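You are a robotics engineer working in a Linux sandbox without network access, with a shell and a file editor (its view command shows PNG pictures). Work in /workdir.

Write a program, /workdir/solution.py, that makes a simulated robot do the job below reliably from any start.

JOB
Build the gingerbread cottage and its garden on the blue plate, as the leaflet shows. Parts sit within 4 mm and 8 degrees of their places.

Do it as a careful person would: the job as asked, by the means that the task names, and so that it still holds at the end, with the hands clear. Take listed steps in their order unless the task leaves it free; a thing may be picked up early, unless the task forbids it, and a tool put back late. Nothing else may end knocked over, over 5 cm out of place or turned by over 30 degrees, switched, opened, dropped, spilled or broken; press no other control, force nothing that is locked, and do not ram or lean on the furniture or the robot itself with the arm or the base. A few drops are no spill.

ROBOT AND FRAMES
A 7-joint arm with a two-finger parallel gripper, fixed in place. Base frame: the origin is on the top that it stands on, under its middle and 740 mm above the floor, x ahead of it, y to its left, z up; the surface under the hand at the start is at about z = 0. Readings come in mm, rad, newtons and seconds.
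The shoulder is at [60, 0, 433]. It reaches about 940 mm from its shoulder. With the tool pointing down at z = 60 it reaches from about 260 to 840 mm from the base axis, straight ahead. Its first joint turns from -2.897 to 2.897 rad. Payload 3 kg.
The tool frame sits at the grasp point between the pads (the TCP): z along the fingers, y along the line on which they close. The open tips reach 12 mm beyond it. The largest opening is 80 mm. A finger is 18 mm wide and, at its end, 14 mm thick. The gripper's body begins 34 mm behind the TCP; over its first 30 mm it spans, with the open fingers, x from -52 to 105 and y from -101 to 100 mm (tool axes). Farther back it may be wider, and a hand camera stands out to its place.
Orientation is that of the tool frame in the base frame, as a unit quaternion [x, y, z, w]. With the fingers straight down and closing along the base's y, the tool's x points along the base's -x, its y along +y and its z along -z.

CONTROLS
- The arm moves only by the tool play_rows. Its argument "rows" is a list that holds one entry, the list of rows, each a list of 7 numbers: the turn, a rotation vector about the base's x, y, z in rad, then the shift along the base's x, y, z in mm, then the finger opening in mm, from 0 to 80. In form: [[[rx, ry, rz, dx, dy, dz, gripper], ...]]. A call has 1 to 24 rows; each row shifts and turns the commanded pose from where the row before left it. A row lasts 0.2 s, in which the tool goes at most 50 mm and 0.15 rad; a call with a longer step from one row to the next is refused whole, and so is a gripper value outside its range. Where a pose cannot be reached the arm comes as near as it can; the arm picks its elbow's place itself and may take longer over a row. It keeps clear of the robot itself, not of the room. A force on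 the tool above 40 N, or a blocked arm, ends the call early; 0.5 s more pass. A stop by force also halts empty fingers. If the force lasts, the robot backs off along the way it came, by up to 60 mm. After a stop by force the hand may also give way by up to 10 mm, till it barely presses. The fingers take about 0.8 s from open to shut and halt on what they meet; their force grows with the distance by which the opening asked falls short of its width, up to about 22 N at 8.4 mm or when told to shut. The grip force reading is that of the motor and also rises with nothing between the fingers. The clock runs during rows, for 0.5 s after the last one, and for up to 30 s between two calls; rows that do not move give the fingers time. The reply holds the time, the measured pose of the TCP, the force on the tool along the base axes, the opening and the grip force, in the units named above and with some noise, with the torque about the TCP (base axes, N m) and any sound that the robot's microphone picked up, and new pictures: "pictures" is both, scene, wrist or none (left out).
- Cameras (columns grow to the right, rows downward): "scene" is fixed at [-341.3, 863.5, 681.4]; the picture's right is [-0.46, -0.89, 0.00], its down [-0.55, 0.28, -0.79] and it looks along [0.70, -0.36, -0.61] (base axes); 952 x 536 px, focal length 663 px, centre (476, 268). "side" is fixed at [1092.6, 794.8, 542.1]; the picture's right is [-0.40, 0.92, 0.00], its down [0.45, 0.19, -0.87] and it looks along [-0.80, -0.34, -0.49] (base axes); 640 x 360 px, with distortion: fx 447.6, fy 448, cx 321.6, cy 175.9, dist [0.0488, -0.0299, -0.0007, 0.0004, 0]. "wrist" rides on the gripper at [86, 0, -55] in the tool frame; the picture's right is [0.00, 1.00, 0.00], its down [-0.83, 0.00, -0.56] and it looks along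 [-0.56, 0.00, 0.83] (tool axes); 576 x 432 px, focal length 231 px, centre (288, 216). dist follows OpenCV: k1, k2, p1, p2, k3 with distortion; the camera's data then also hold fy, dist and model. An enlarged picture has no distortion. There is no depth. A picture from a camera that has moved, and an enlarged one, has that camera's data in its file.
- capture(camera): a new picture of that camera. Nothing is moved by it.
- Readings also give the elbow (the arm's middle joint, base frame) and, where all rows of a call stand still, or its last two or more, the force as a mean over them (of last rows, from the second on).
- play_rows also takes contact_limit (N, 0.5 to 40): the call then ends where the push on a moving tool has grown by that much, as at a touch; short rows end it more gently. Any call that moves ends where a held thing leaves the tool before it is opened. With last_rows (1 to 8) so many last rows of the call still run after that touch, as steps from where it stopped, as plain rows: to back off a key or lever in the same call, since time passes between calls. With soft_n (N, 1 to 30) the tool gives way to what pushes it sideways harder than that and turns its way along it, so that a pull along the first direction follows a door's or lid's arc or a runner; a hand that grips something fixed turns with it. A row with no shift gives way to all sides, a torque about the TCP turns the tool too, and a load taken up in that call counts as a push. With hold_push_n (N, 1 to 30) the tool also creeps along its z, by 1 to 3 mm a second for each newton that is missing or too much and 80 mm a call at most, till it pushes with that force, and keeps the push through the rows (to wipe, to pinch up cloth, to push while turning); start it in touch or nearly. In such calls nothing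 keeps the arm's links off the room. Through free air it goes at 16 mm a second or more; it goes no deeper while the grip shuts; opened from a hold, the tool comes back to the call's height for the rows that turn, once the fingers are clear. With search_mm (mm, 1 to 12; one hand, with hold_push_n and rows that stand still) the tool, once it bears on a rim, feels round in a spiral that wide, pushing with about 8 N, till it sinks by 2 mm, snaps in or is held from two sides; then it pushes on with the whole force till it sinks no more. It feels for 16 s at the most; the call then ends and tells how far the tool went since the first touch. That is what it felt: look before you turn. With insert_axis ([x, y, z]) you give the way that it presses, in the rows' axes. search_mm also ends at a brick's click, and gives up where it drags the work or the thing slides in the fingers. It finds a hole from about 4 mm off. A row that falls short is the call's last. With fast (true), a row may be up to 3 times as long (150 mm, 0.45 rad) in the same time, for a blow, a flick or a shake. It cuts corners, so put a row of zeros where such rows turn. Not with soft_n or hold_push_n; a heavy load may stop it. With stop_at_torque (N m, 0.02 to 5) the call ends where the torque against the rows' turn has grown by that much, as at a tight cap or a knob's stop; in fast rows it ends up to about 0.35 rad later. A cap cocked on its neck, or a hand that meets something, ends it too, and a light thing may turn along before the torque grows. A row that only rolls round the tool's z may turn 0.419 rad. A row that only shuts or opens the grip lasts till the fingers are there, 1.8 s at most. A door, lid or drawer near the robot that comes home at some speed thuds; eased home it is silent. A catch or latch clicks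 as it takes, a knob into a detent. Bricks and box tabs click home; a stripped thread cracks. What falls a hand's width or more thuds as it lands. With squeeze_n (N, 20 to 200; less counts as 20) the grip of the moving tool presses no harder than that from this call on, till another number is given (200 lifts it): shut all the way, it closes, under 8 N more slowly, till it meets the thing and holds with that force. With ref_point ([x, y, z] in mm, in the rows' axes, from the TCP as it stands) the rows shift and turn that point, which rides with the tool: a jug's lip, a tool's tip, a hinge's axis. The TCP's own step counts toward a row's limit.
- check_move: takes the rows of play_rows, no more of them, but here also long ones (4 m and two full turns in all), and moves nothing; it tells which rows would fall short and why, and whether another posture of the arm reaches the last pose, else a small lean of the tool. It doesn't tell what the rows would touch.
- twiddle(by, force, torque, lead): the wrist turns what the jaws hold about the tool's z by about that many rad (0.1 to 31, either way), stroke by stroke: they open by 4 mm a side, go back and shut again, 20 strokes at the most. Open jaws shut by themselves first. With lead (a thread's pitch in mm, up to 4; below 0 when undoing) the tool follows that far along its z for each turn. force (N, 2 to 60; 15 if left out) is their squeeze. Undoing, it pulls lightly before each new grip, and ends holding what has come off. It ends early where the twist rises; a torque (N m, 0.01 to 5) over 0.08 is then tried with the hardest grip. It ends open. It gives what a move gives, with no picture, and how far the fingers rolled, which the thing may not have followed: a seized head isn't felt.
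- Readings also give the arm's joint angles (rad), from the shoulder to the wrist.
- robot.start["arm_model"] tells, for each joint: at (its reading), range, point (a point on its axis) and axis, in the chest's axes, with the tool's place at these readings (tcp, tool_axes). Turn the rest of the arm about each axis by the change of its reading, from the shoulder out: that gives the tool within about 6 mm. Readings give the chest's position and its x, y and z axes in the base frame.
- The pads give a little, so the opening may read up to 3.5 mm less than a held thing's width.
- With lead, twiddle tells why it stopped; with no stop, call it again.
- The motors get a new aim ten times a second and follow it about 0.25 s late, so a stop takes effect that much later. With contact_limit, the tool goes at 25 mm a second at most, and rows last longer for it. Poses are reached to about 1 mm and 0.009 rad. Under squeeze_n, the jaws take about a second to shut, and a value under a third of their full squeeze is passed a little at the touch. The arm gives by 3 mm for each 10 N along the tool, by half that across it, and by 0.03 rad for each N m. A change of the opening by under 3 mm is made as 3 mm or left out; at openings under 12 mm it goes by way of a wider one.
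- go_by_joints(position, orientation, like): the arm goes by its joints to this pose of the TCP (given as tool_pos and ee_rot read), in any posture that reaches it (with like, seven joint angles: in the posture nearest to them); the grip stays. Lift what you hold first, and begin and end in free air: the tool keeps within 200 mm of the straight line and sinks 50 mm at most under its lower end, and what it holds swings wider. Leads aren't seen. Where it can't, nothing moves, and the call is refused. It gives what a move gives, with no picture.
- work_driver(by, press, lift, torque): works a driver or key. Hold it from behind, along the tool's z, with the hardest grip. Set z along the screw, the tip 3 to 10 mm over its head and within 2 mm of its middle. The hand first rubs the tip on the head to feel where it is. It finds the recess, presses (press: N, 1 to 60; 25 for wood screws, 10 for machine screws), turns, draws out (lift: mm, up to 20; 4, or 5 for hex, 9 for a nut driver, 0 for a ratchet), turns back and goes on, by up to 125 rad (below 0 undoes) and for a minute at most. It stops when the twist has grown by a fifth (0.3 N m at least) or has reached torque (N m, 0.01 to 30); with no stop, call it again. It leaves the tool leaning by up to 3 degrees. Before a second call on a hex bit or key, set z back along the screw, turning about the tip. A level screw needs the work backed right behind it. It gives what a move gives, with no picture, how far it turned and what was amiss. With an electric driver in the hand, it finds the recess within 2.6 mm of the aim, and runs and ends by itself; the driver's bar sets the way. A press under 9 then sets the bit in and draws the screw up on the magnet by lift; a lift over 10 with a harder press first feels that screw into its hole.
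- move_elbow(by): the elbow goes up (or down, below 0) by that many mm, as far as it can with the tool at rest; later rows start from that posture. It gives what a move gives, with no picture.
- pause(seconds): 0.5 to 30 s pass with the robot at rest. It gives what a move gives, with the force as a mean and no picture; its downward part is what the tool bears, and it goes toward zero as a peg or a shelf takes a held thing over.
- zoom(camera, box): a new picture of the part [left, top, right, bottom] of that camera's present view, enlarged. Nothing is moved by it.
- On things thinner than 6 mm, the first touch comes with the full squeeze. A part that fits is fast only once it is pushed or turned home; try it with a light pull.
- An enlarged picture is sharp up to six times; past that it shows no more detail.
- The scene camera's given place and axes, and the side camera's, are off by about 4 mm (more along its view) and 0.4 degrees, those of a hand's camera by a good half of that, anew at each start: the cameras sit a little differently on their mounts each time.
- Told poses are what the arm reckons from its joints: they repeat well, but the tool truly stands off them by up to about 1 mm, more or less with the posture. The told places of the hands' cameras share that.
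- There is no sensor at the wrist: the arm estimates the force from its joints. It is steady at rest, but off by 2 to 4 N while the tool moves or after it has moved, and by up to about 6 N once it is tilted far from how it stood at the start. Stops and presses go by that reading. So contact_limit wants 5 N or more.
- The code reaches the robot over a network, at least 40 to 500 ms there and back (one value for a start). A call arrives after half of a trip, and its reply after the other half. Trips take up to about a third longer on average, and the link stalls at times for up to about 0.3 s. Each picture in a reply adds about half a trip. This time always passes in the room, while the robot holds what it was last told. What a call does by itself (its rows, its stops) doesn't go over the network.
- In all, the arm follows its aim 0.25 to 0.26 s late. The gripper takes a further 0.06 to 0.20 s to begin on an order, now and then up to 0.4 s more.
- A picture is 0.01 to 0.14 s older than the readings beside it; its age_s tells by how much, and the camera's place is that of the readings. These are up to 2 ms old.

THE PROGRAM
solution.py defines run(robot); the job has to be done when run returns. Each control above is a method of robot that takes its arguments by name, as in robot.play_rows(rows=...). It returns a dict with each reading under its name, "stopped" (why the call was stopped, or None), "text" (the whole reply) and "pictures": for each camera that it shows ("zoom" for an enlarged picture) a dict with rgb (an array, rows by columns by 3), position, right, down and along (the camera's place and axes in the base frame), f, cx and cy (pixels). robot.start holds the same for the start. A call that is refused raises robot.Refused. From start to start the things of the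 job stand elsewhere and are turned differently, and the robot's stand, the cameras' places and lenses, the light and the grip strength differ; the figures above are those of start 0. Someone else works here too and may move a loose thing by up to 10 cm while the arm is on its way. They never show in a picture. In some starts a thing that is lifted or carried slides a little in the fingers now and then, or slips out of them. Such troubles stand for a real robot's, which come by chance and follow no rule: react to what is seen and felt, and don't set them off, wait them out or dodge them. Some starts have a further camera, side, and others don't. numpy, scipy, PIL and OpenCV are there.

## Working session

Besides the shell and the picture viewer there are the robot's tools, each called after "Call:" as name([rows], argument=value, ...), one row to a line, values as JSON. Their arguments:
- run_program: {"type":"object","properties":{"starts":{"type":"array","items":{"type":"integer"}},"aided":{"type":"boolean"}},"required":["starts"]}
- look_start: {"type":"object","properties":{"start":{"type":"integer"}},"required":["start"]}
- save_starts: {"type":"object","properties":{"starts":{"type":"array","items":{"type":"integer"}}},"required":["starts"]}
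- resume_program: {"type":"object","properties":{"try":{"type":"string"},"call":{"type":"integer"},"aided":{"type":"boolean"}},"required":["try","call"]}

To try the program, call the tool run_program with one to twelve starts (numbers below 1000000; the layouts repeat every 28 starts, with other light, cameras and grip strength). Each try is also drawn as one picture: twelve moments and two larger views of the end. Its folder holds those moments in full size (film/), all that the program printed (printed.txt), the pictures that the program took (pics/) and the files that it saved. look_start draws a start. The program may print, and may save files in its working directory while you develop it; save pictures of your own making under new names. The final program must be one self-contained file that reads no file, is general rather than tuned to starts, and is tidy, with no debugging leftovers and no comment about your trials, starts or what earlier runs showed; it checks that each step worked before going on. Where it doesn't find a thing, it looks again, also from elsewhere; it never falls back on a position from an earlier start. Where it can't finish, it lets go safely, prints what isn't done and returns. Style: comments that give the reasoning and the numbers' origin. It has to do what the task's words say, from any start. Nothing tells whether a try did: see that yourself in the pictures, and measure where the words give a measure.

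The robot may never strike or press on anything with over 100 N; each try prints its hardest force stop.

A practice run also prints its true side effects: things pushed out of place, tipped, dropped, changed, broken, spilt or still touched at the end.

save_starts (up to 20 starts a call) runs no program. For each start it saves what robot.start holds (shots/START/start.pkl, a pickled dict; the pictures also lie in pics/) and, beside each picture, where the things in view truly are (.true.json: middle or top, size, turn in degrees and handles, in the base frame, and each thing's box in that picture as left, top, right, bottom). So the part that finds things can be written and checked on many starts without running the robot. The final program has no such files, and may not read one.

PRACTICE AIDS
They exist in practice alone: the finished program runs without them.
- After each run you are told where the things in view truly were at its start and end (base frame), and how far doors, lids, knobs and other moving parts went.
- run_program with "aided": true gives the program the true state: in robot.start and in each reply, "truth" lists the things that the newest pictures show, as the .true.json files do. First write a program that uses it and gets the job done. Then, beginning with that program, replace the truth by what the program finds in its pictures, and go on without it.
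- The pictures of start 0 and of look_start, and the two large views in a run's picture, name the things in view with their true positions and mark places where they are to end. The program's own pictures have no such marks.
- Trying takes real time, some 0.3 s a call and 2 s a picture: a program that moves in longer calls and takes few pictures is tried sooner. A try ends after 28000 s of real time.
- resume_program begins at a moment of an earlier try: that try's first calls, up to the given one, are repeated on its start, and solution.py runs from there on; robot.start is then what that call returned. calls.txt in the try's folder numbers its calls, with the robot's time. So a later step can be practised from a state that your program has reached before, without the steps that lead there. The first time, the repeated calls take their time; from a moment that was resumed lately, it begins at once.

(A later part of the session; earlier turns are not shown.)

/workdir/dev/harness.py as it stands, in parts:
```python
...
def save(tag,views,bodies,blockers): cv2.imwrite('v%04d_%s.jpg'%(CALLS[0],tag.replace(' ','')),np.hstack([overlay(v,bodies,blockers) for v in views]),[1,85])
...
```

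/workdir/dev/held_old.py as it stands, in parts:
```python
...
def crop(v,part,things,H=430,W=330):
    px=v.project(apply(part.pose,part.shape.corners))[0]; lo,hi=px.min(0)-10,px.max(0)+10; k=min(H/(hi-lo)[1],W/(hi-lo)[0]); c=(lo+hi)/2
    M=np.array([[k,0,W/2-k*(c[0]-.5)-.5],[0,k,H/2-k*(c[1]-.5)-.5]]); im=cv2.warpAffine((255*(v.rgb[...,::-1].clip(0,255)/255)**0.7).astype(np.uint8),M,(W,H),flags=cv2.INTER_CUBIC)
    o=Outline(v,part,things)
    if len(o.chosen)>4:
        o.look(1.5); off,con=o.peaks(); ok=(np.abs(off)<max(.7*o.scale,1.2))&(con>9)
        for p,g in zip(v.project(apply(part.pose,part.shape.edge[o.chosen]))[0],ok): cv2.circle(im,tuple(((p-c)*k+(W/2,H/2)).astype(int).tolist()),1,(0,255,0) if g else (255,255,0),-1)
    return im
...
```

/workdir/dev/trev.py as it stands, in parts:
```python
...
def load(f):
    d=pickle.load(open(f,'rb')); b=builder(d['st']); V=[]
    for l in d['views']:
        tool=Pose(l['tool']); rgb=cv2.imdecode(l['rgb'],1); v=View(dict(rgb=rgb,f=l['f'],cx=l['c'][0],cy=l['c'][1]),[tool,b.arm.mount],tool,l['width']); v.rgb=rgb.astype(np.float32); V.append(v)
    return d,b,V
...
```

Call:
run_program(starts=[118,121,122,126])

```text
start 118: the program ran to its end; ended at 1433 s after 906 calls; force stops 0; side effects: none; picture: runs/060_start118/film.png
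truly, at the start (base frame, mm): cottage plate middle [422.0, 347.0, 28.0], turned -179.0 degrees; gingerbread gable middle [657.0, 304.0, 67.0], turned -179.0 degrees; gingerbread gable middle [658.0, 254.0, 67.0], turned -179.0 degrees; gingerbread wall middle [656.0, 404.0, 46.0], turned -179.0 degrees; gingerbread wall middle [657.0, 354.0, 46.0], turned -179.0 degrees; gingerbread roof panel middle [187.0, 299.0, 42.0], turned -179.0 degrees; gingerbread roof panel middle [188.0, 249.0, 42.0], turned -179.0 degrees; wafer ridge middle [420.0, 507.0, 23.0], turned -89.0 degrees; orange gumdrop middle [250.0, 480.0, 17.0], turned -179.0 degrees; orange gumdrop middle [195.0, 479.0, 17.0], turned -179.0 degrees; orange gumdrop middle [140.0, 479.0, 17.0], turned -179.0 degrees; biscuit door middle [186.0, 399.0, 39.0], turned -179.0 degrees; biscuit tree middle [221.0, 350.0, 53.0], turned -179.0 degrees; biscuit tree middle [153.0, 349.0, 53.0], turned -179.0 degrees; fudge chimney middle [63.0, 258.0, 71.0], turned -179.0 degrees; peppermint post middle [760.0, 485.0, 28.0], turned -179.0 degrees
truly, at the end (base frame, mm): cottage plate middle [422.0, 347.0, 28.0], turned -179.0 degrees; gingerbread gable middle [421.0, 374.0, 70.0], turned -180.0 degrees; gingerbread gable middle [422.0, 288.0, 70.0], turned -179.0 degrees; gingerbread wall middle [378.0, 330.0, 49.0], turned -90.0 degrees; gingerbread wall middle [465.0, 331.0, 49.0], turned -89.0 degrees; gingerbread roof panel middle [381.0, 330.0, 103.0], turned 91.0 degrees; gingerbread roof panel middle [463.0, 332.0, 103.0], turned -89.0 degrees; wafer ridge middle [422.0, 331.0, 127.0], turned -179.0 degrees; orange gumdrop middle [422.0, 367.0, 141.0], turned -179.0 degrees; orange gumdrop middle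 [422.0, 331.0, 141.0], turned -179.0 degrees; orange gumdrop middle [423.0, 296.0, 141.0], turned -179.0 degrees; biscuit door middle [421.0, 388.0, 42.0], turned -179.0 degrees; biscuit tree middle [522.0, 308.0, 56.0], turned -180.0 degrees; biscuit tree middle [322.0, 296.0, 56.0], turned -179.0 degrees; fudge chimney middle [392.0, 255.0, 79.0], turned 1.0 degrees; peppermint post middle [346.0, 440.0, 36.0], turned 148.0 degrees
post: it did not go in
All is built.

start 121: the simulator could not run this start; take another

start 122: the program ran to its end; ended at 1345 s after 968 calls; force stops 0; side effects: none; picture: runs/060_start122/film.png
truly, at the start (base frame, mm): cottage plate middle [300.0, 457.0, 28.0], turned -179.0 degrees; gingerbread gable middle [536.0, 416.0, 67.0], turned -179.0 degrees; gingerbread gable middle [536.0, 366.0, 67.0], turned -179.0 degrees; gingerbread wall middle [534.0, 516.0, 46.0], turned -179.0 degrees; gingerbread wall middle [535.0, 466.0, 46.0], turned -179.0 degrees; gingerbread roof panel middle [66.0, 408.0, 42.0], turned -179.0 degrees; gingerbread roof panel middle [67.0, 358.0, 42.0], turned -179.0 degrees; wafer ridge middle [298.0, 617.0, 23.0], turned -89.0 degrees; orange gumdrop middle [128.0, 589.0, 17.0], turned -179.0 degrees; orange gumdrop middle [73.0, 589.0, 17.0], turned -179.0 degrees; orange gumdrop middle [18.0, 588.0, 17.0], turned -179.0 degrees; biscuit door middle [64.0, 508.0, 39.0], turned -179.0 degrees; biscuit tree middle [99.0, 459.0, 53.0], turned -179.0 degrees; biscuit tree middle [31.0, 458.0, 53.0], turned -179.0 degrees; fudge chimney middle [-59.0, 367.0, 71.0], turned -179.0 degrees; peppermint post middle [638.0, 597.0, 28.0], turned -179.0 degrees
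truly, at the end (base frame, mm): cottage plate middle [300.0, 457.0, 28.0], turned -179.0 degrees; gingerbread gable middle [300.0, 485.0, 70.0], turned -179.0 degrees; gingerbread gable middle [301.0, 399.0, 70.0], turned -179.0 degrees; gingerbread wall middle [257.0, 441.0, 49.0], turned 91.0 degrees; gingerbread wall middle [344.0, 443.0, 49.0], turned 91.0 degrees; gingerbread roof panel middle [260.0, 440.0, 103.0], turned 91.0 degrees; gingerbread roof panel middle [341.0, 442.0, 103.0], turned 91.0 degrees; wafer ridge middle [301.0, 443.0, 127.0], turned -179.0 degrees; orange gumdrop middle [301.0, 479.0, 141.0], turned -178.0 degrees; orange gumdrop middle [301.0, 407.0, 141.0], turned -178.0 degrees; orange gumdrop middle [301.0, 443.0, 141.0], turned -178.0 degrees; biscuit door middle [299.0, 498.0, 42.0], turned -179.0 degrees; biscuit tree middle [400.0, 419.0, 56.0], turned -180.0 degrees; biscuit tree middle [200.0, 405.0, 56.0], turned -179.0 degrees; fudge chimney middle [271.0, 365.0, 79.0], turned -179.0 degrees; peppermint post middle [223.0, 549.0, 36.0], turned 159.0 degrees
All is built.

start 126: the program ran to its end; ended at 1047 s after 803 calls; force stops 0; side effects: none; picture: runs/060_start126/film.png
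truly, at the start (base frame, mm): cottage plate middle [318.0, 456.0, 28.0], turned -180.0 degrees; gingerbread gable middle [554.0, 413.0, 67.0], turned -180.0 degrees; gingerbread gable middle [554.0, 363.0, 67.0], turned -180.0 degrees; gingerbread wall middle [553.0, 513.0, 46.0], turned -180.0 degrees; gingerbread wall middle [553.0, 463.0, 46.0], turned -180.0 degrees; gingerbread roof panel middle [84.0, 410.0, 42.0], turned -180.0 degrees; gingerbread roof panel middle [84.0, 360.0, 42.0], turned -180.0 degrees; wafer ridge middle [317.0, 616.0, 23.0], turned -90.0 degrees; orange gumdrop middle [147.0, 590.0, 17.0], turned -180.0 degrees; orange gumdrop middle [92.0, 590.0, 17.0], turned -180.0 degrees; orange gumdrop middle [37.0, 589.0, 17.0], turned -180.0 degrees; biscuit door middle [83.0, 510.0, 39.0], turned -180.0 degrees; biscuit tree middle [117.0, 460.0, 53.0], turned -180.0 degrees; biscuit tree middle [49.0, 459.0, 53.0], turned -180.0 degrees; fudge chimney middle [-41.0, 369.0, 71.0], turned -180.0 degrees; peppermint post middle [657.0, 594.0, 28.0], turned -180.0 degrees
truly, at the end (base frame, mm): cottage plate middle [318.0, 456.0, 28.0], turned -180.0 degrees; gingerbread gable middle [318.0, 484.0, 70.0], turned -179.0 degrees; gingerbread gable middle [319.0, 397.0, 70.0], turned -180.0 degrees; gingerbread wall middle [274.0, 440.0, 49.0], turned -90.0 degrees; gingerbread wall middle [363.0, 441.0, 49.0], turned 91.0 degrees; gingerbread roof panel middle [278.0, 440.0, 103.0], turned 91.0 degrees; gingerbread roof panel middle [360.0, 440.0, 103.0], turned 91.0 degrees; wafer ridge middle [319.0, 441.0, 127.0], turned -179.0 degrees; orange gumdrop middle [318.0, 477.0, 141.0], turned -179.0 degrees; orange gumdrop middle [319.0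, 405.0, 141.0], turned -179.0 degrees; orange gumdrop middle [319.0, 441.0, 141.0], turned -179.0 degrees; biscuit door middle [318.0, 498.0, 42.0], turned -180.0 degrees; biscuit tree middle [418.0, 417.0, 56.0], turned -180.0 degrees; biscuit tree middle [218.0, 406.0, 56.0], turned 180.0 degrees; fudge chimney middle [289.0, 364.0, 79.0], turned -179.0 degrees; peppermint post middle [243.0, 549.0, 36.0], turned 159.0 degrees
All is built.
```

```bash
cd /workdir; python3 -c "
from PIL import Image, ImageDraw
import glob
ds=['059_start100','059_start103','059_start106','059_start109','059_start112','059_start115','060_start118','060_start122','060_start126']
for k in range(0,9,3):
    W=Image.new('RGB',(1280,3*400))
    for i,d in enumerate(ds[k:k+3]):
        im=Image.open(f'runs/{d}/film.png').convert('RGB').crop((0,600,1280,1000))
        ImageDraw.Draw(im).text((5,380),d,fill=(255,255,0))
        W.paste(im,(0,400*i))
    W.save(f'/tmp/ends{k//3}.png')
"; ls runs/060_start118/pics | tail -12; cat runs/060_start118/printed.txt
```

```text
946_zoom.json
946_zoom.png
950_zoom.json
950_zoom.png
953_zoom.json
953_zoom.png
956_zoom.json
956_zoom.png
959_zoom.json
959_zoom.png
960_zoom.json
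960_zoom.png
post: it did not go in
All is built.
```

View /tmp/ends0.png

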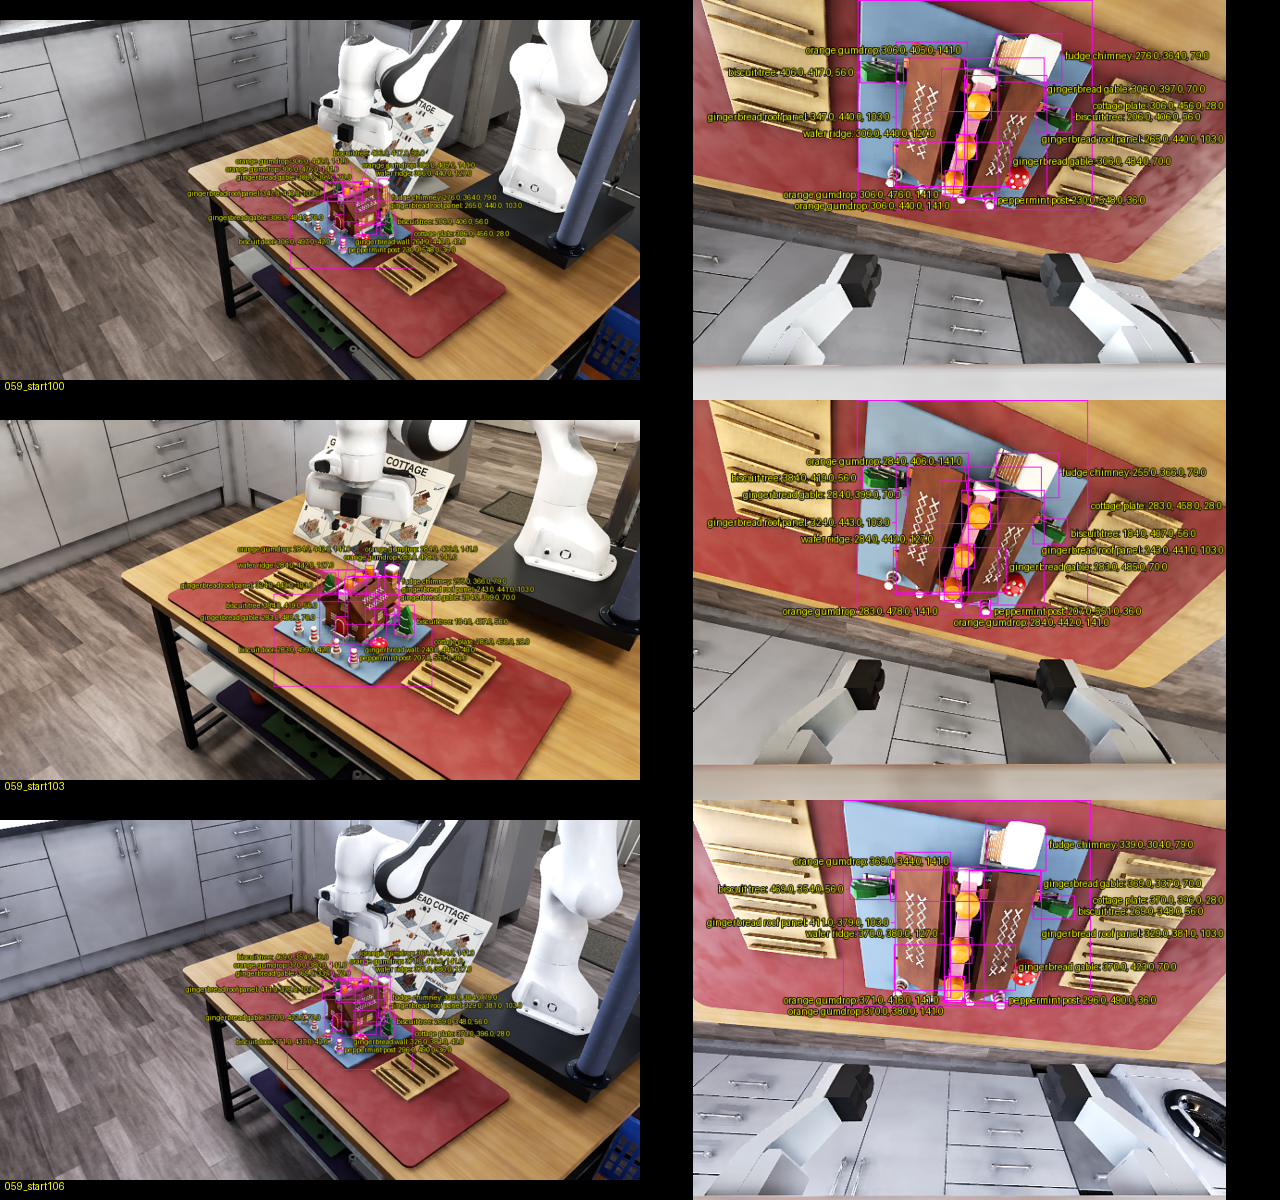

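View /tmp/ends1.png

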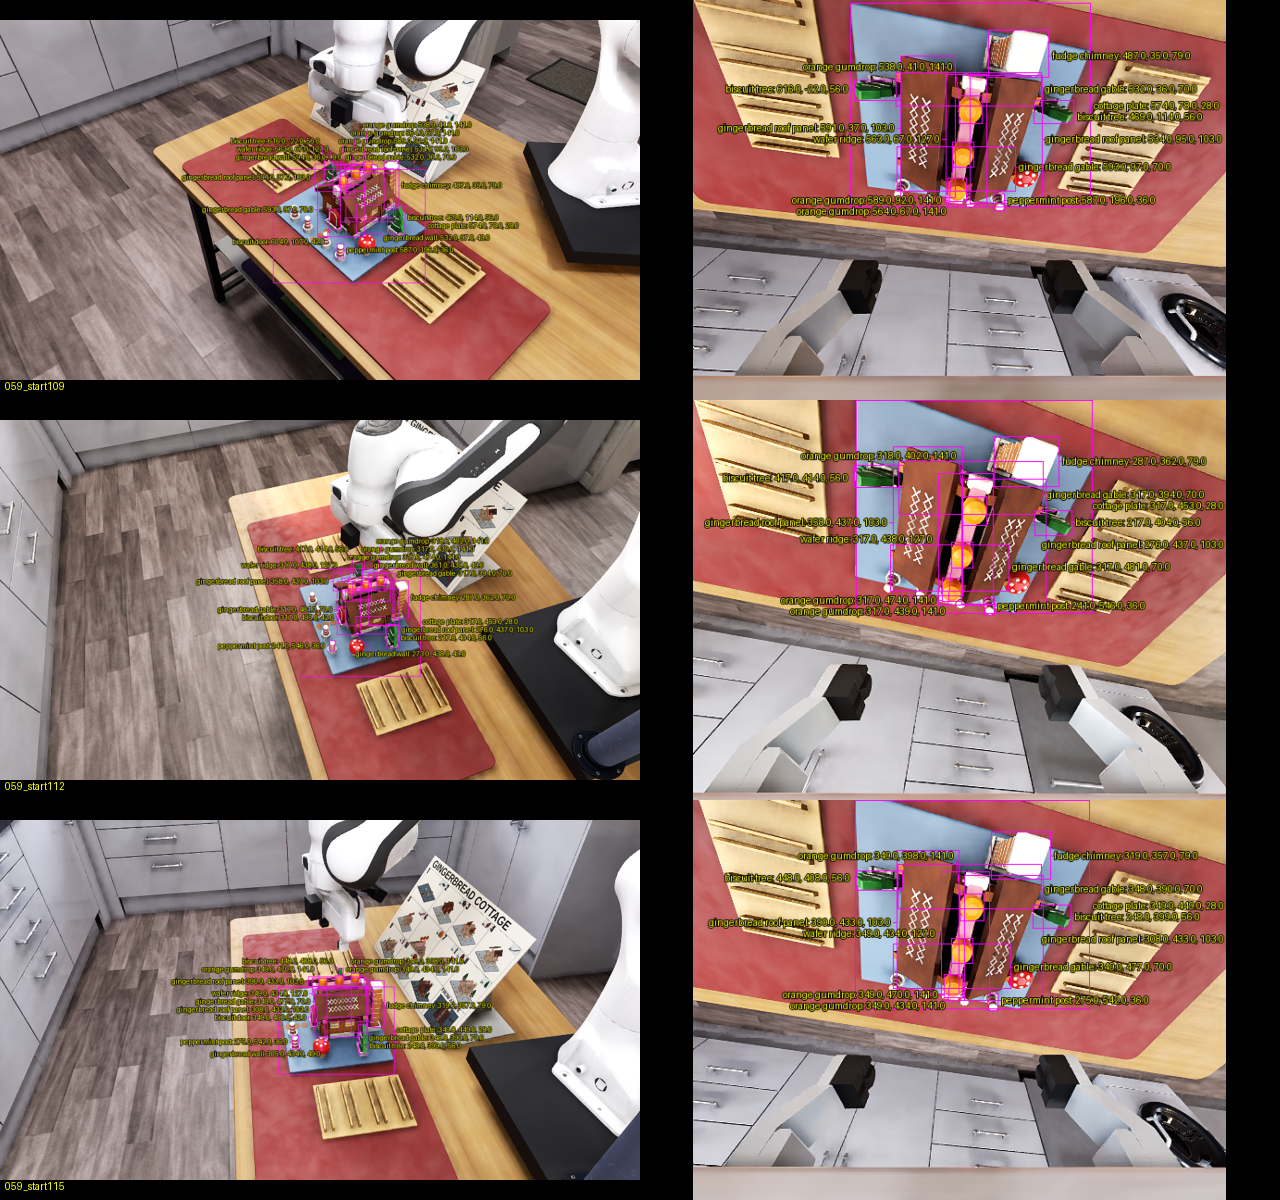

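View /tmp/ends2.png

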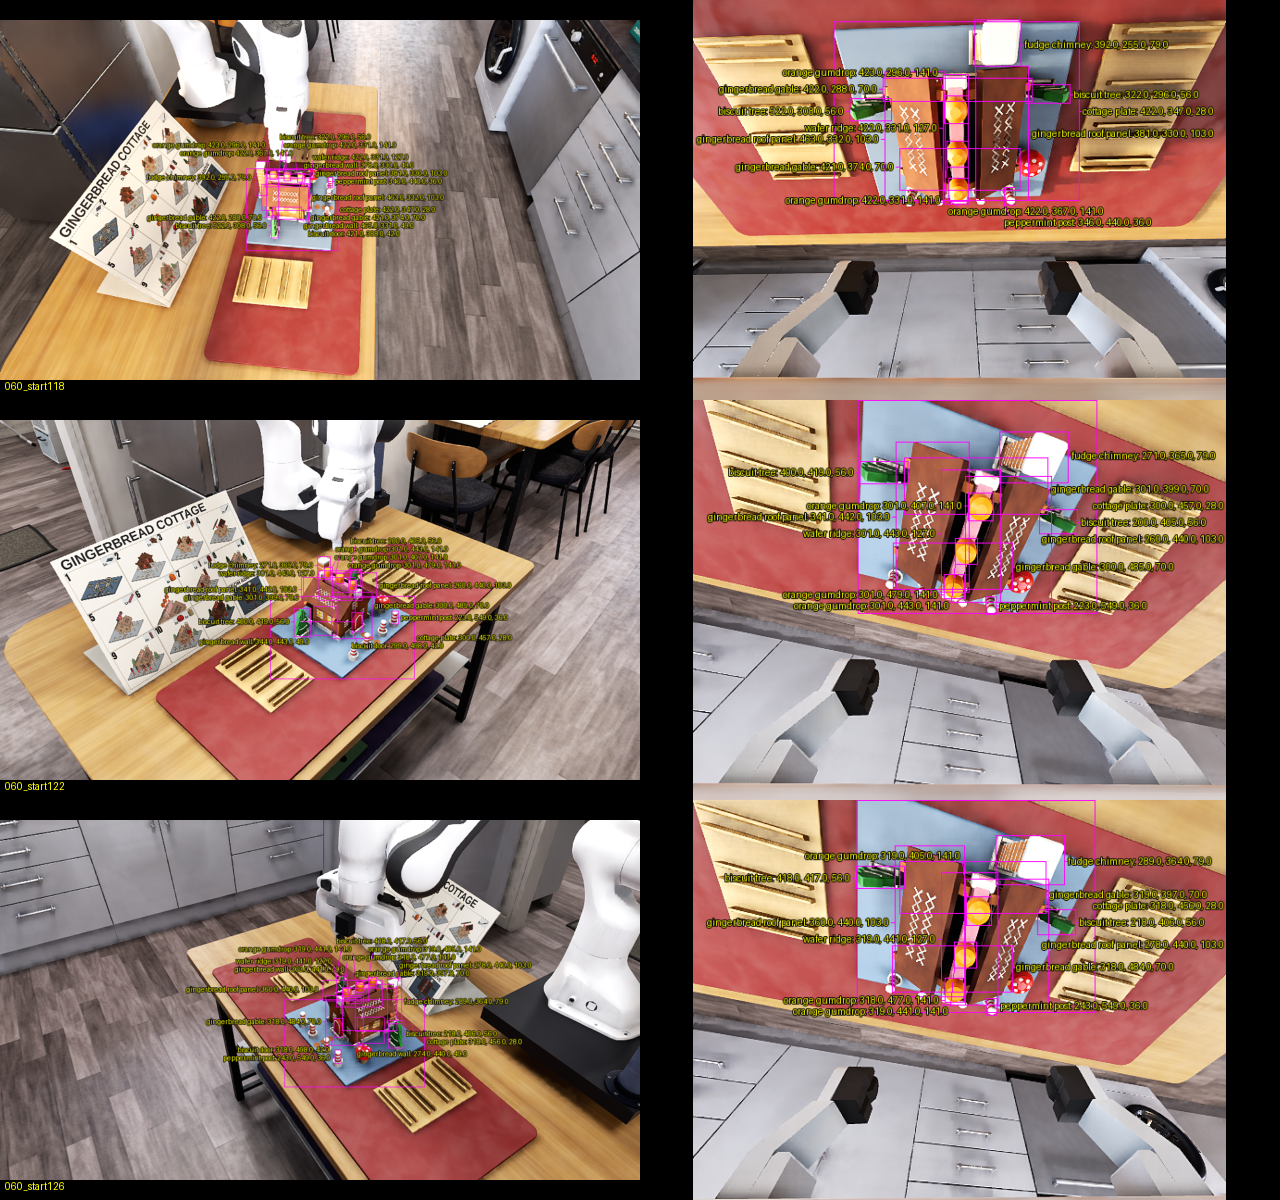

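```bash
cd /workdir; python3 -c "
from PIL import Image, ImageDraw
import glob
ds=['059_start100','059_start103','059_start106','059_start109','059_start112','059_start115','060_start118','060_start122','060_start126']
W=Image.new('RGB',(8*200,9*160))
for i,d in enumerate(ds):
    fs=sorted(glob.glob(f'runs/{d}/pics/*_zoom.png'), key=lambda f:int(f.split('/')[-1].split('_')[0]))[-8:]
    for j,f in enumerate(fs):
        im=Image.open(f).convert('RGB'); im.thumbnail((200,160))
        ImageDraw.Draw(im).text((2,2),d[-3:]+' '+f.split('/')[-1][:4],fill=(255,255,0))
        W.paste(im,(200*j,160*i))
W.save('/tmp/lastzooms.png')
"; grep -n "def run" -A70 solution.py | head -120
```

```text
2242:def run(robot):
2243-    builder = Builder(robot)
2244-    for stages in ([builder.find_plate, builder.find_parts, builder.build], [builder.leave]):
2245-        try:
2246-            for stage in stages:
2247-                stage()
2248-        except (Trouble, robot.Refused) as trouble:
2249-            print(f"Stopped: {trouble}")
2250-    left = builder.open_steps()
2251-    print("Not done: " + ", ".join(step.kind for step in left) if left else "All is built.")
```

View /tmp/lastzooms.png

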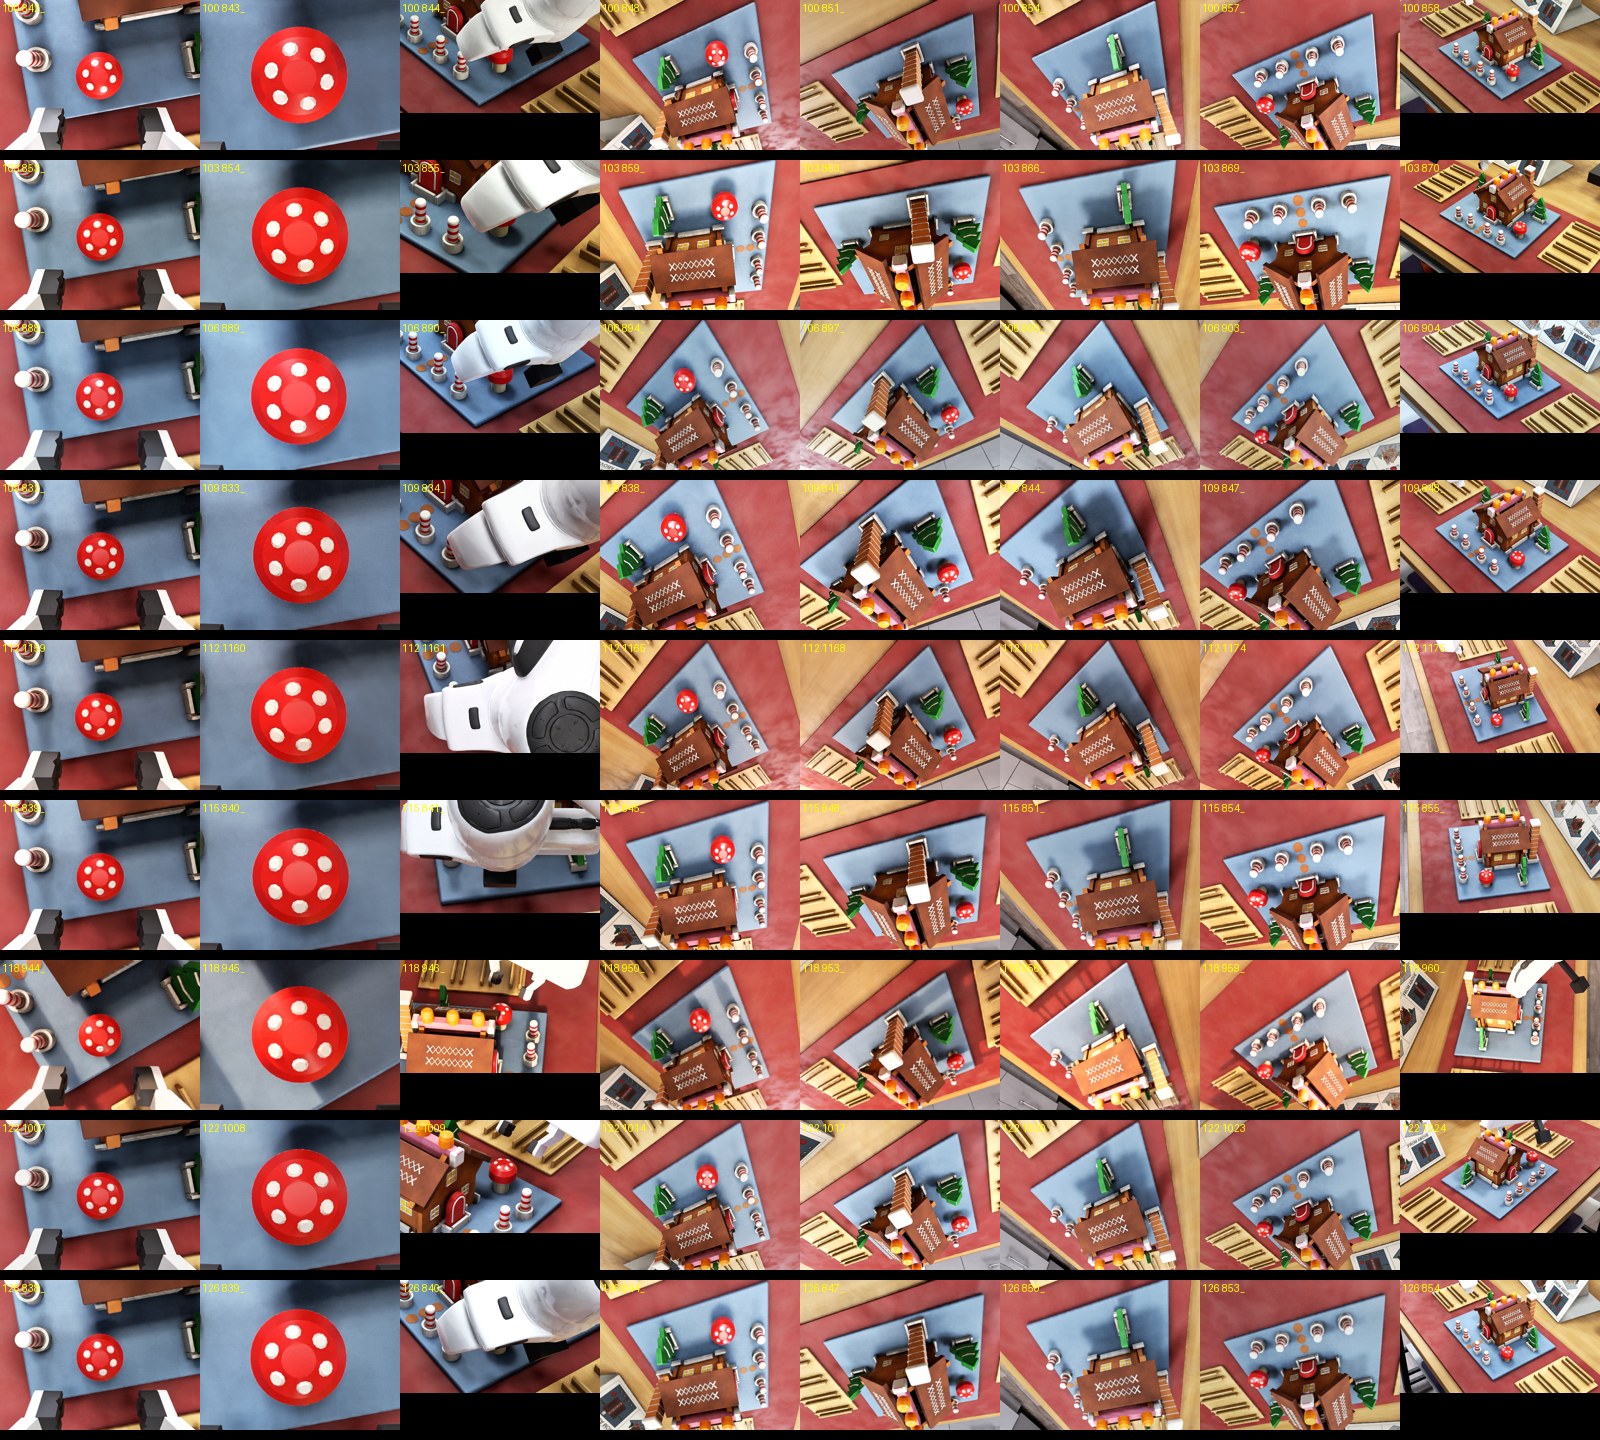

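Call:
run_program(starts=[130,133])

```text
start 130: the program ran to its end; ended at 1642 s after 1228 calls; force stops 1, the hardest at 40 N; side effects: none; picture: runs/061_start130/film.png
truly, at the start (base frame, mm): cottage plate middle [300.0, 465.0, 28.0], turned -180.0 degrees; gingerbread gable middle [535.0, 420.0, 67.0], turned -180.0 degrees; gingerbread gable middle [535.0, 370.0, 67.0], turned -180.0 degrees; gingerbread wall middle [535.0, 520.0, 46.0], turned -180.0 degrees; gingerbread wall middle [535.0, 470.0, 46.0], turned -180.0 degrees; gingerbread roof panel middle [65.0, 420.0, 42.0], turned -180.0 degrees; gingerbread roof panel middle [65.0, 370.0, 42.0], turned -180.0 degrees; wafer ridge middle [300.0, 625.0, 23.0], turned -90.0 degrees; orange gumdrop middle [130.0, 600.0, 17.0], turned 180.0 degrees; orange gumdrop middle [75.0, 600.0, 17.0], turned 180.0 degrees; orange gumdrop middle [20.0, 600.0, 17.0], turned 180.0 degrees; biscuit door middle [65.0, 520.0, 39.0], turned -180.0 degrees; biscuit tree middle [99.0, 470.0, 53.0], turned -180.0 degrees; biscuit tree middle [31.0, 470.0, 53.0], turned -180.0 degrees; fudge chimney middle [-60.0, 380.0, 71.0], turned 180.0 degrees; peppermint post middle [640.0, 600.0, 28.0], turned 180.0 degrees
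truly, at the end (base frame, mm): cottage plate middle [300.0, 465.0, 28.0], turned 180.0 degrees; gingerbread gable middle [300.0, 492.0, 70.0], turned 180.0 degrees; gingerbread gable middle [300.0, 407.0, 70.0], turned -180.0 degrees; gingerbread wall middle [257.0, 449.0, 49.0], turned -90.0 degrees; gingerbread wall middle [344.0, 449.0, 49.0], turned 90.0 degrees; gingerbread roof panel middle [259.0, 449.0, 103.0], turned 90.0 degrees; gingerbread roof panel middle [341.0, 449.0, 103.0], turned 90.0 degrees; wafer ridge middle [300.0, 450.0, 127.0], turned 180.0 degrees; orange gumdrop middle [300.0, 486.0, 141.0], turned 180.0 degrees; orange gumdrop middle [300.0, 414.0, 141.0], turned 180.0 degrees; orange gumdrop middle [299.0, 450.0, 141.0], turned 180.0 degrees; biscuit door middle [301.0, 506.0, 42.0], turned 180.0 degrees; biscuit tree middle [401.0, 425.0, 56.0], turned 180.0 degrees; biscuit tree middle [200.0, 415.0, 56.0], turned -180.0 degrees; fudge chimney middle [270.0, 373.0, 79.0], turned 180.0 degrees; peppermint post middle [225.0, 558.0, 36.0], turned 167.0 degrees
gable: it did not go in
wall: it is not in the fingers as it was
gable: it is not in the fingers as it was
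gable: it is not in the fingers as it was
gable: it is not in the fingers as it was
gable: it did not go in
gable: it did not go in
gable: it did not go in
gable: it did not go in
gable: it did not go in
gable: it is not where it was put
stem: it is not where it was
All is built.

start 133: the program ran to its end; ended at 1153 s after 892 calls; force stops 0; side effects: none; picture: runs/061_start133/film.png
truly, at the start (base frame, mm): cottage plate middle [323.0, 460.0, 28.0], turned 179.0 degrees; gingerbread gable middle [558.0, 412.0, 67.0], turned 179.0 degrees; gingerbread gable middle [557.0, 362.0, 67.0], turned 179.0 degrees; gingerbread wall middle [559.0, 512.0, 46.0], turned 179.0 degrees; gingerbread wall middle [558.0, 462.0, 46.0], turned 179.0 degrees; gingerbread roof panel middle [88.0, 418.0, 42.0], turned 179.0 degrees; gingerbread roof panel middle [87.0, 368.0, 42.0], turned 179.0 degrees; wafer ridge middle [326.0, 620.0, 23.0], turned -91.0 degrees; orange gumdrop middle [155.0, 598.0, 17.0], turned 179.0 degrees; orange gumdrop middle [100.0, 598.0, 17.0], turned 179.0 degrees; orange gumdrop middle [45.0, 599.0, 17.0], turned 179.0 degrees; biscuit door middle [89.0, 518.0, 39.0], turned 179.0 degrees; biscuit tree middle [122.0, 468.0, 53.0], turned 179.0 degrees; biscuit tree middle [54.0, 469.0, 53.0], turned 179.0 degrees; fudge chimney middle [-38.0, 380.0, 71.0], turned 179.0 degrees; peppermint post middle [665.0, 590.0, 28.0], turned 179.0 degrees
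truly, at the end (base frame, mm): cottage plate middle [323.0, 460.0, 28.0], turned 179.0 degrees; gingerbread gable middle [323.0, 488.0, 70.0], turned 179.0 degrees; gingerbread gable middle [322.0, 401.0, 70.0], turned 179.0 degrees; gingerbread wall middle [279.0, 445.0, 49.0], turned -91.0 degrees; gingerbread wall middle [367.0, 444.0, 49.0], turned 89.0 degrees; gingerbread roof panel middle [282.0, 444.0, 103.0], turned 89.0 degrees; gingerbread roof panel middle [364.0, 443.0, 103.0], turned 89.0 degrees; wafer ridge middle [323.0, 445.0, 127.0], turned 179.0 degrees; orange gumdrop middle [323.0, 481.0, 141.0], turned 178.0 degrees; orange gumdrop middle [322.0, 445.0, 141.0], turned 178.0 degrees; orange gumdrop middle [323.0, 409.0, 141.0], turned 178.0 degrees; biscuit door middle [324.0, 502.0, 42.0], turned 179.0 degrees; biscuit tree middle [423.0, 419.0, 56.0], turned 179.0 degrees; biscuit tree middle [223.0, 411.0, 56.0], turned 179.0 degrees; fudge chimney middle [293.0, 369.0, 79.0], turned 179.0 degrees; peppermint post middle [250.0, 555.0, 36.0], turned 165.0 degrees
post: stopped in row 3: the held thing left the tool; the commanded pose is now the measured one
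All is built.
```

```bash
cd /workdir; cmp solution.py old/safe2.py && echo same; cmp solution.py runs/061_start130/solution.py && echo same130; python3 -c "
from PIL import Image, ImageDraw
import glob
ds=['061_start130','061_start133']
W=Image.new('RGB',(5*380,2*290))
for i,d in enumerate(ds):
    fs=sorted(glob.glob(f'runs/{d}/pics/*_zoom.png'), key=lambda f:int(f.split('/')[-1].split('_')[0]))[-5:]
    for j,f in enumerate(fs):
        im=Image.open(f).convert('RGB'); im.thumbnail((380,290))
        ImageDraw.Draw(im).text((2,2),d[-3:]+' '+f.split('/')[-1][:4],fill=(255,255,0))
        W.paste(im,(380*j,290*i))
W.save('/tmp/lastzooms2.png')
"; grep -n -i "stop\|thud\|force" runs/061_start130/calls.txt | head -40; head -5 runs/061_start130/calls.txt; wc -l runs/061_start130/calls.txt
```

```text
same
same130
1 1.4 s play_rows
2 1.6 s zoom
3 1.9 s zoom
4 3.6 s check_move
5 4.4 s play_rows
1228 runs/061_start130/calls.txt
```

View /tmp/lastzooms2.png

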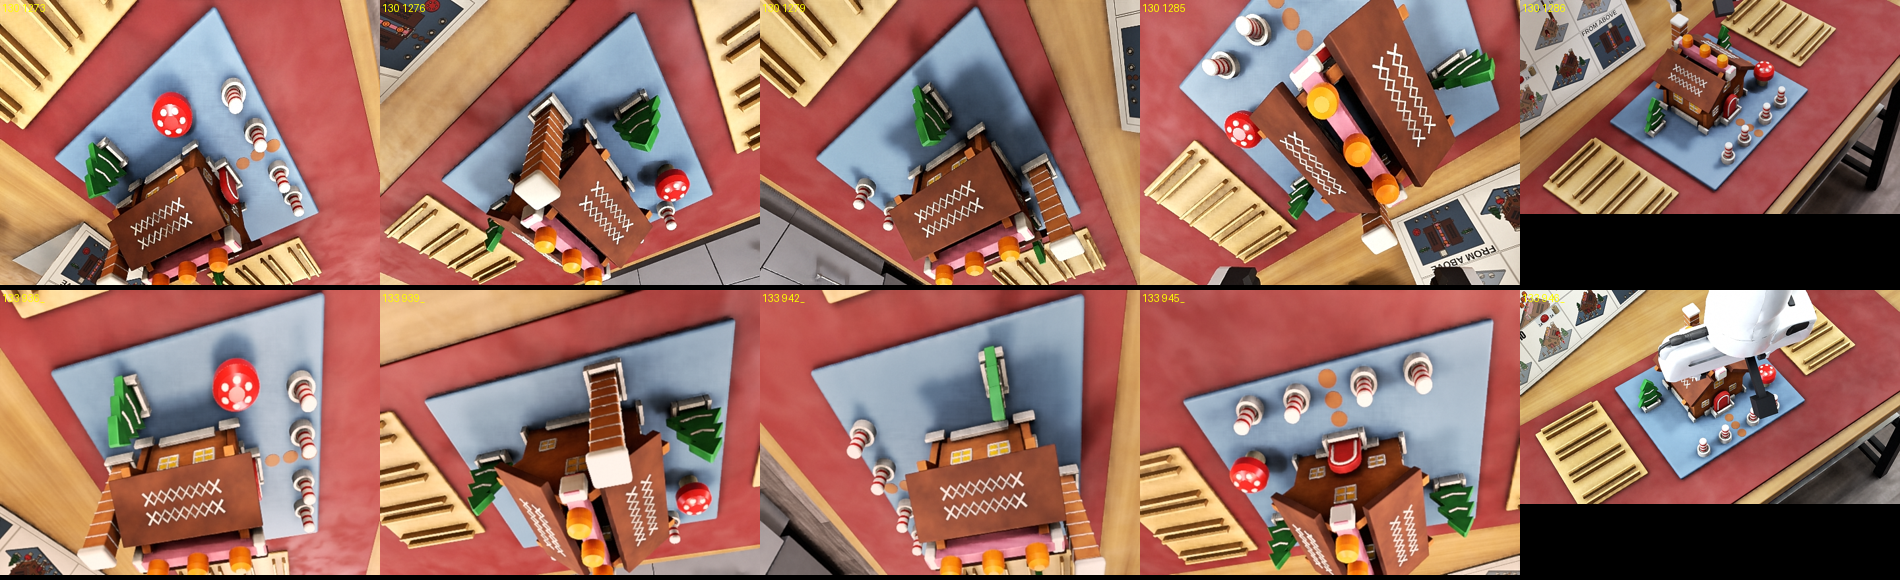

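View /workdir/runs/061_start130/film.png

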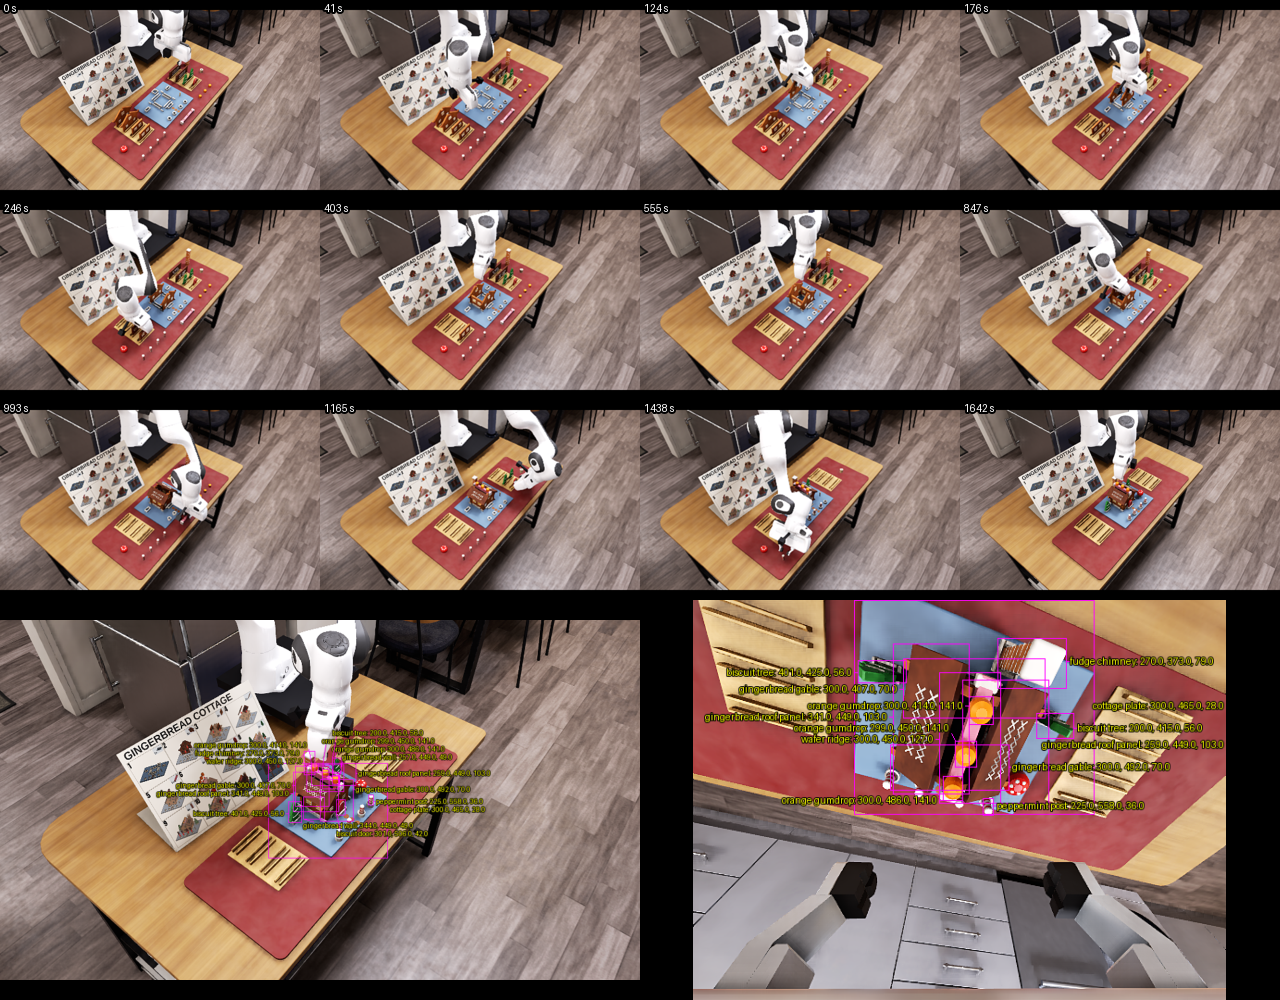

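```bash
cd /workdir; python3 -c "
from PIL import Image, ImageDraw
import glob, json
d='runs/061_start130'
fs=sorted(glob.glob(f'{d}/pics/*.png'), key=lambda f:int(f.split('/')[-1].split('_')[0]))
fs=[f for f in fs if 60<int(f.split('/')[-1].split('_')[0])<640]
print(len(fs))
print(json.load(open(fs[0][:-4]+'.json')))
step=max(1,len(fs)//80+1)
fs=fs[::step]
W=Image.new('RGB',(10*200,8*150))
for k,f in enumerate(fs[:80]):
    im=Image.open(f).convert('RGB'); im.thumbnail((200,150))
    ImageDraw.Draw(im).text((2,2),f.split('/')[-1][:9],fill=(255,255,0))
    W.paste(im,(200*(k%10),150*(k//10)))
W.save('/tmp/s130.png')
"; grep -n "def build" -A75 solution.py; grep -n "^STEPS\|^def plan\|Step(" solution.py | head -30
```

```text
202
{'position': [-99.9, 408.6, 336.9], 'right': [-0.5695, 0.822, 0.001], 'down': [0.6809, 0.471, 0.561], 'along': [0.4606, 0.3202, -0.8279], 'f': 340.9, 'cx': 275.5, 'cy': 318.2, 'age_s': 0.021}
2204:    def build(self):
2205-        """Takes the first open step each time, so a part that has been upset is put right."""
2206-        tries, troubled = collections.Counter(), False
2207-        while self.open_steps() or troubled:
2208-            step = (self.open_steps() or STEPS[-1:])[0]
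2209-            tries[step] += 1
2210-            if self.arm.heard_crash:
2211-                raise Trouble("a part was heard to break")
2212-            if tries[step] > 20:
2213-                raise Trouble(f"the {step.kind} cannot be put in its place")
2214-            try:
2215-                if troubled:
2216-                    self.recover()
2217-                else:
2218-                    smooth = self.advance(step)
2219-                    self.setbacks = 0
2220-                    # The whole is checked after a hitch, before the roof covers it, and at the end.
2221-                    if not smooth and not self.on_plate(self.spot):
2222-                        self.survey_spot(self.spot)
2223-                    if not smooth or step in self.built and self.open_steps() in (STEPS[4:], []):
2224-                        self.survey_spot(self.plate.pose[:3, 3])
2225-                troubled = False
2226-            except (Trouble, self.arm.robot.Refused) as trouble:
2227-                self.report(step, trouble)
2228-                troubled, self.setbacks = True, self.setbacks + 1
2229-
2230-    def leave(self):
2231-        """Ends with the hand empty and clear of everything."""
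2232-        try:
2233-            self.free_hand()
2234-        except Trouble:
2235-            if self.holds():  # it is let go from just over whatever is under it
2236-                points = apply(inv(self.load.grasp), SHAPES[self.load.kind].edge)
2237-                self.arm.move(*self.room().over([at_height(self.arm.pose, 0)], points), speed=15)
2238-                self.let_go()
2239-        self.go_home()
2240-
2241-
2242-def run(robot):
2243-    builder = Builder(robot)
2244-    for stages in ([builder.find_plate, builder.find_parts, builder.build], [builder.leave]):
2245-        try:
2246-            for stage in stages:
2247-                stage()
2248-        except (Trouble, robot.Refused) as trouble:
2249-            print(f"Stopped: {trouble}")
2250-    left = builder.open_steps()
2251-    print("Not done: " + ", ".join(step.kind for step in left) if left else "All is built.")
1251:    return Step(kind, seat, ways, base)
1259:    return Step("wall", seat, [[shift(0, 0, z) @ seat @ turn("z", yaw) for z, yaw in stages]])
1270:    return Step("roof panel", slope @ shift(0, -4, 0),
1279:    return Step("door", seat, [[shift(0, y, z) @ seat for y, z in stages]])
1282:STEPS = ([lowered("gable", shift(0, y, 0)) for y in GABLE_Y]
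1944:                yield Step(kind, spot @ poses[0],
```

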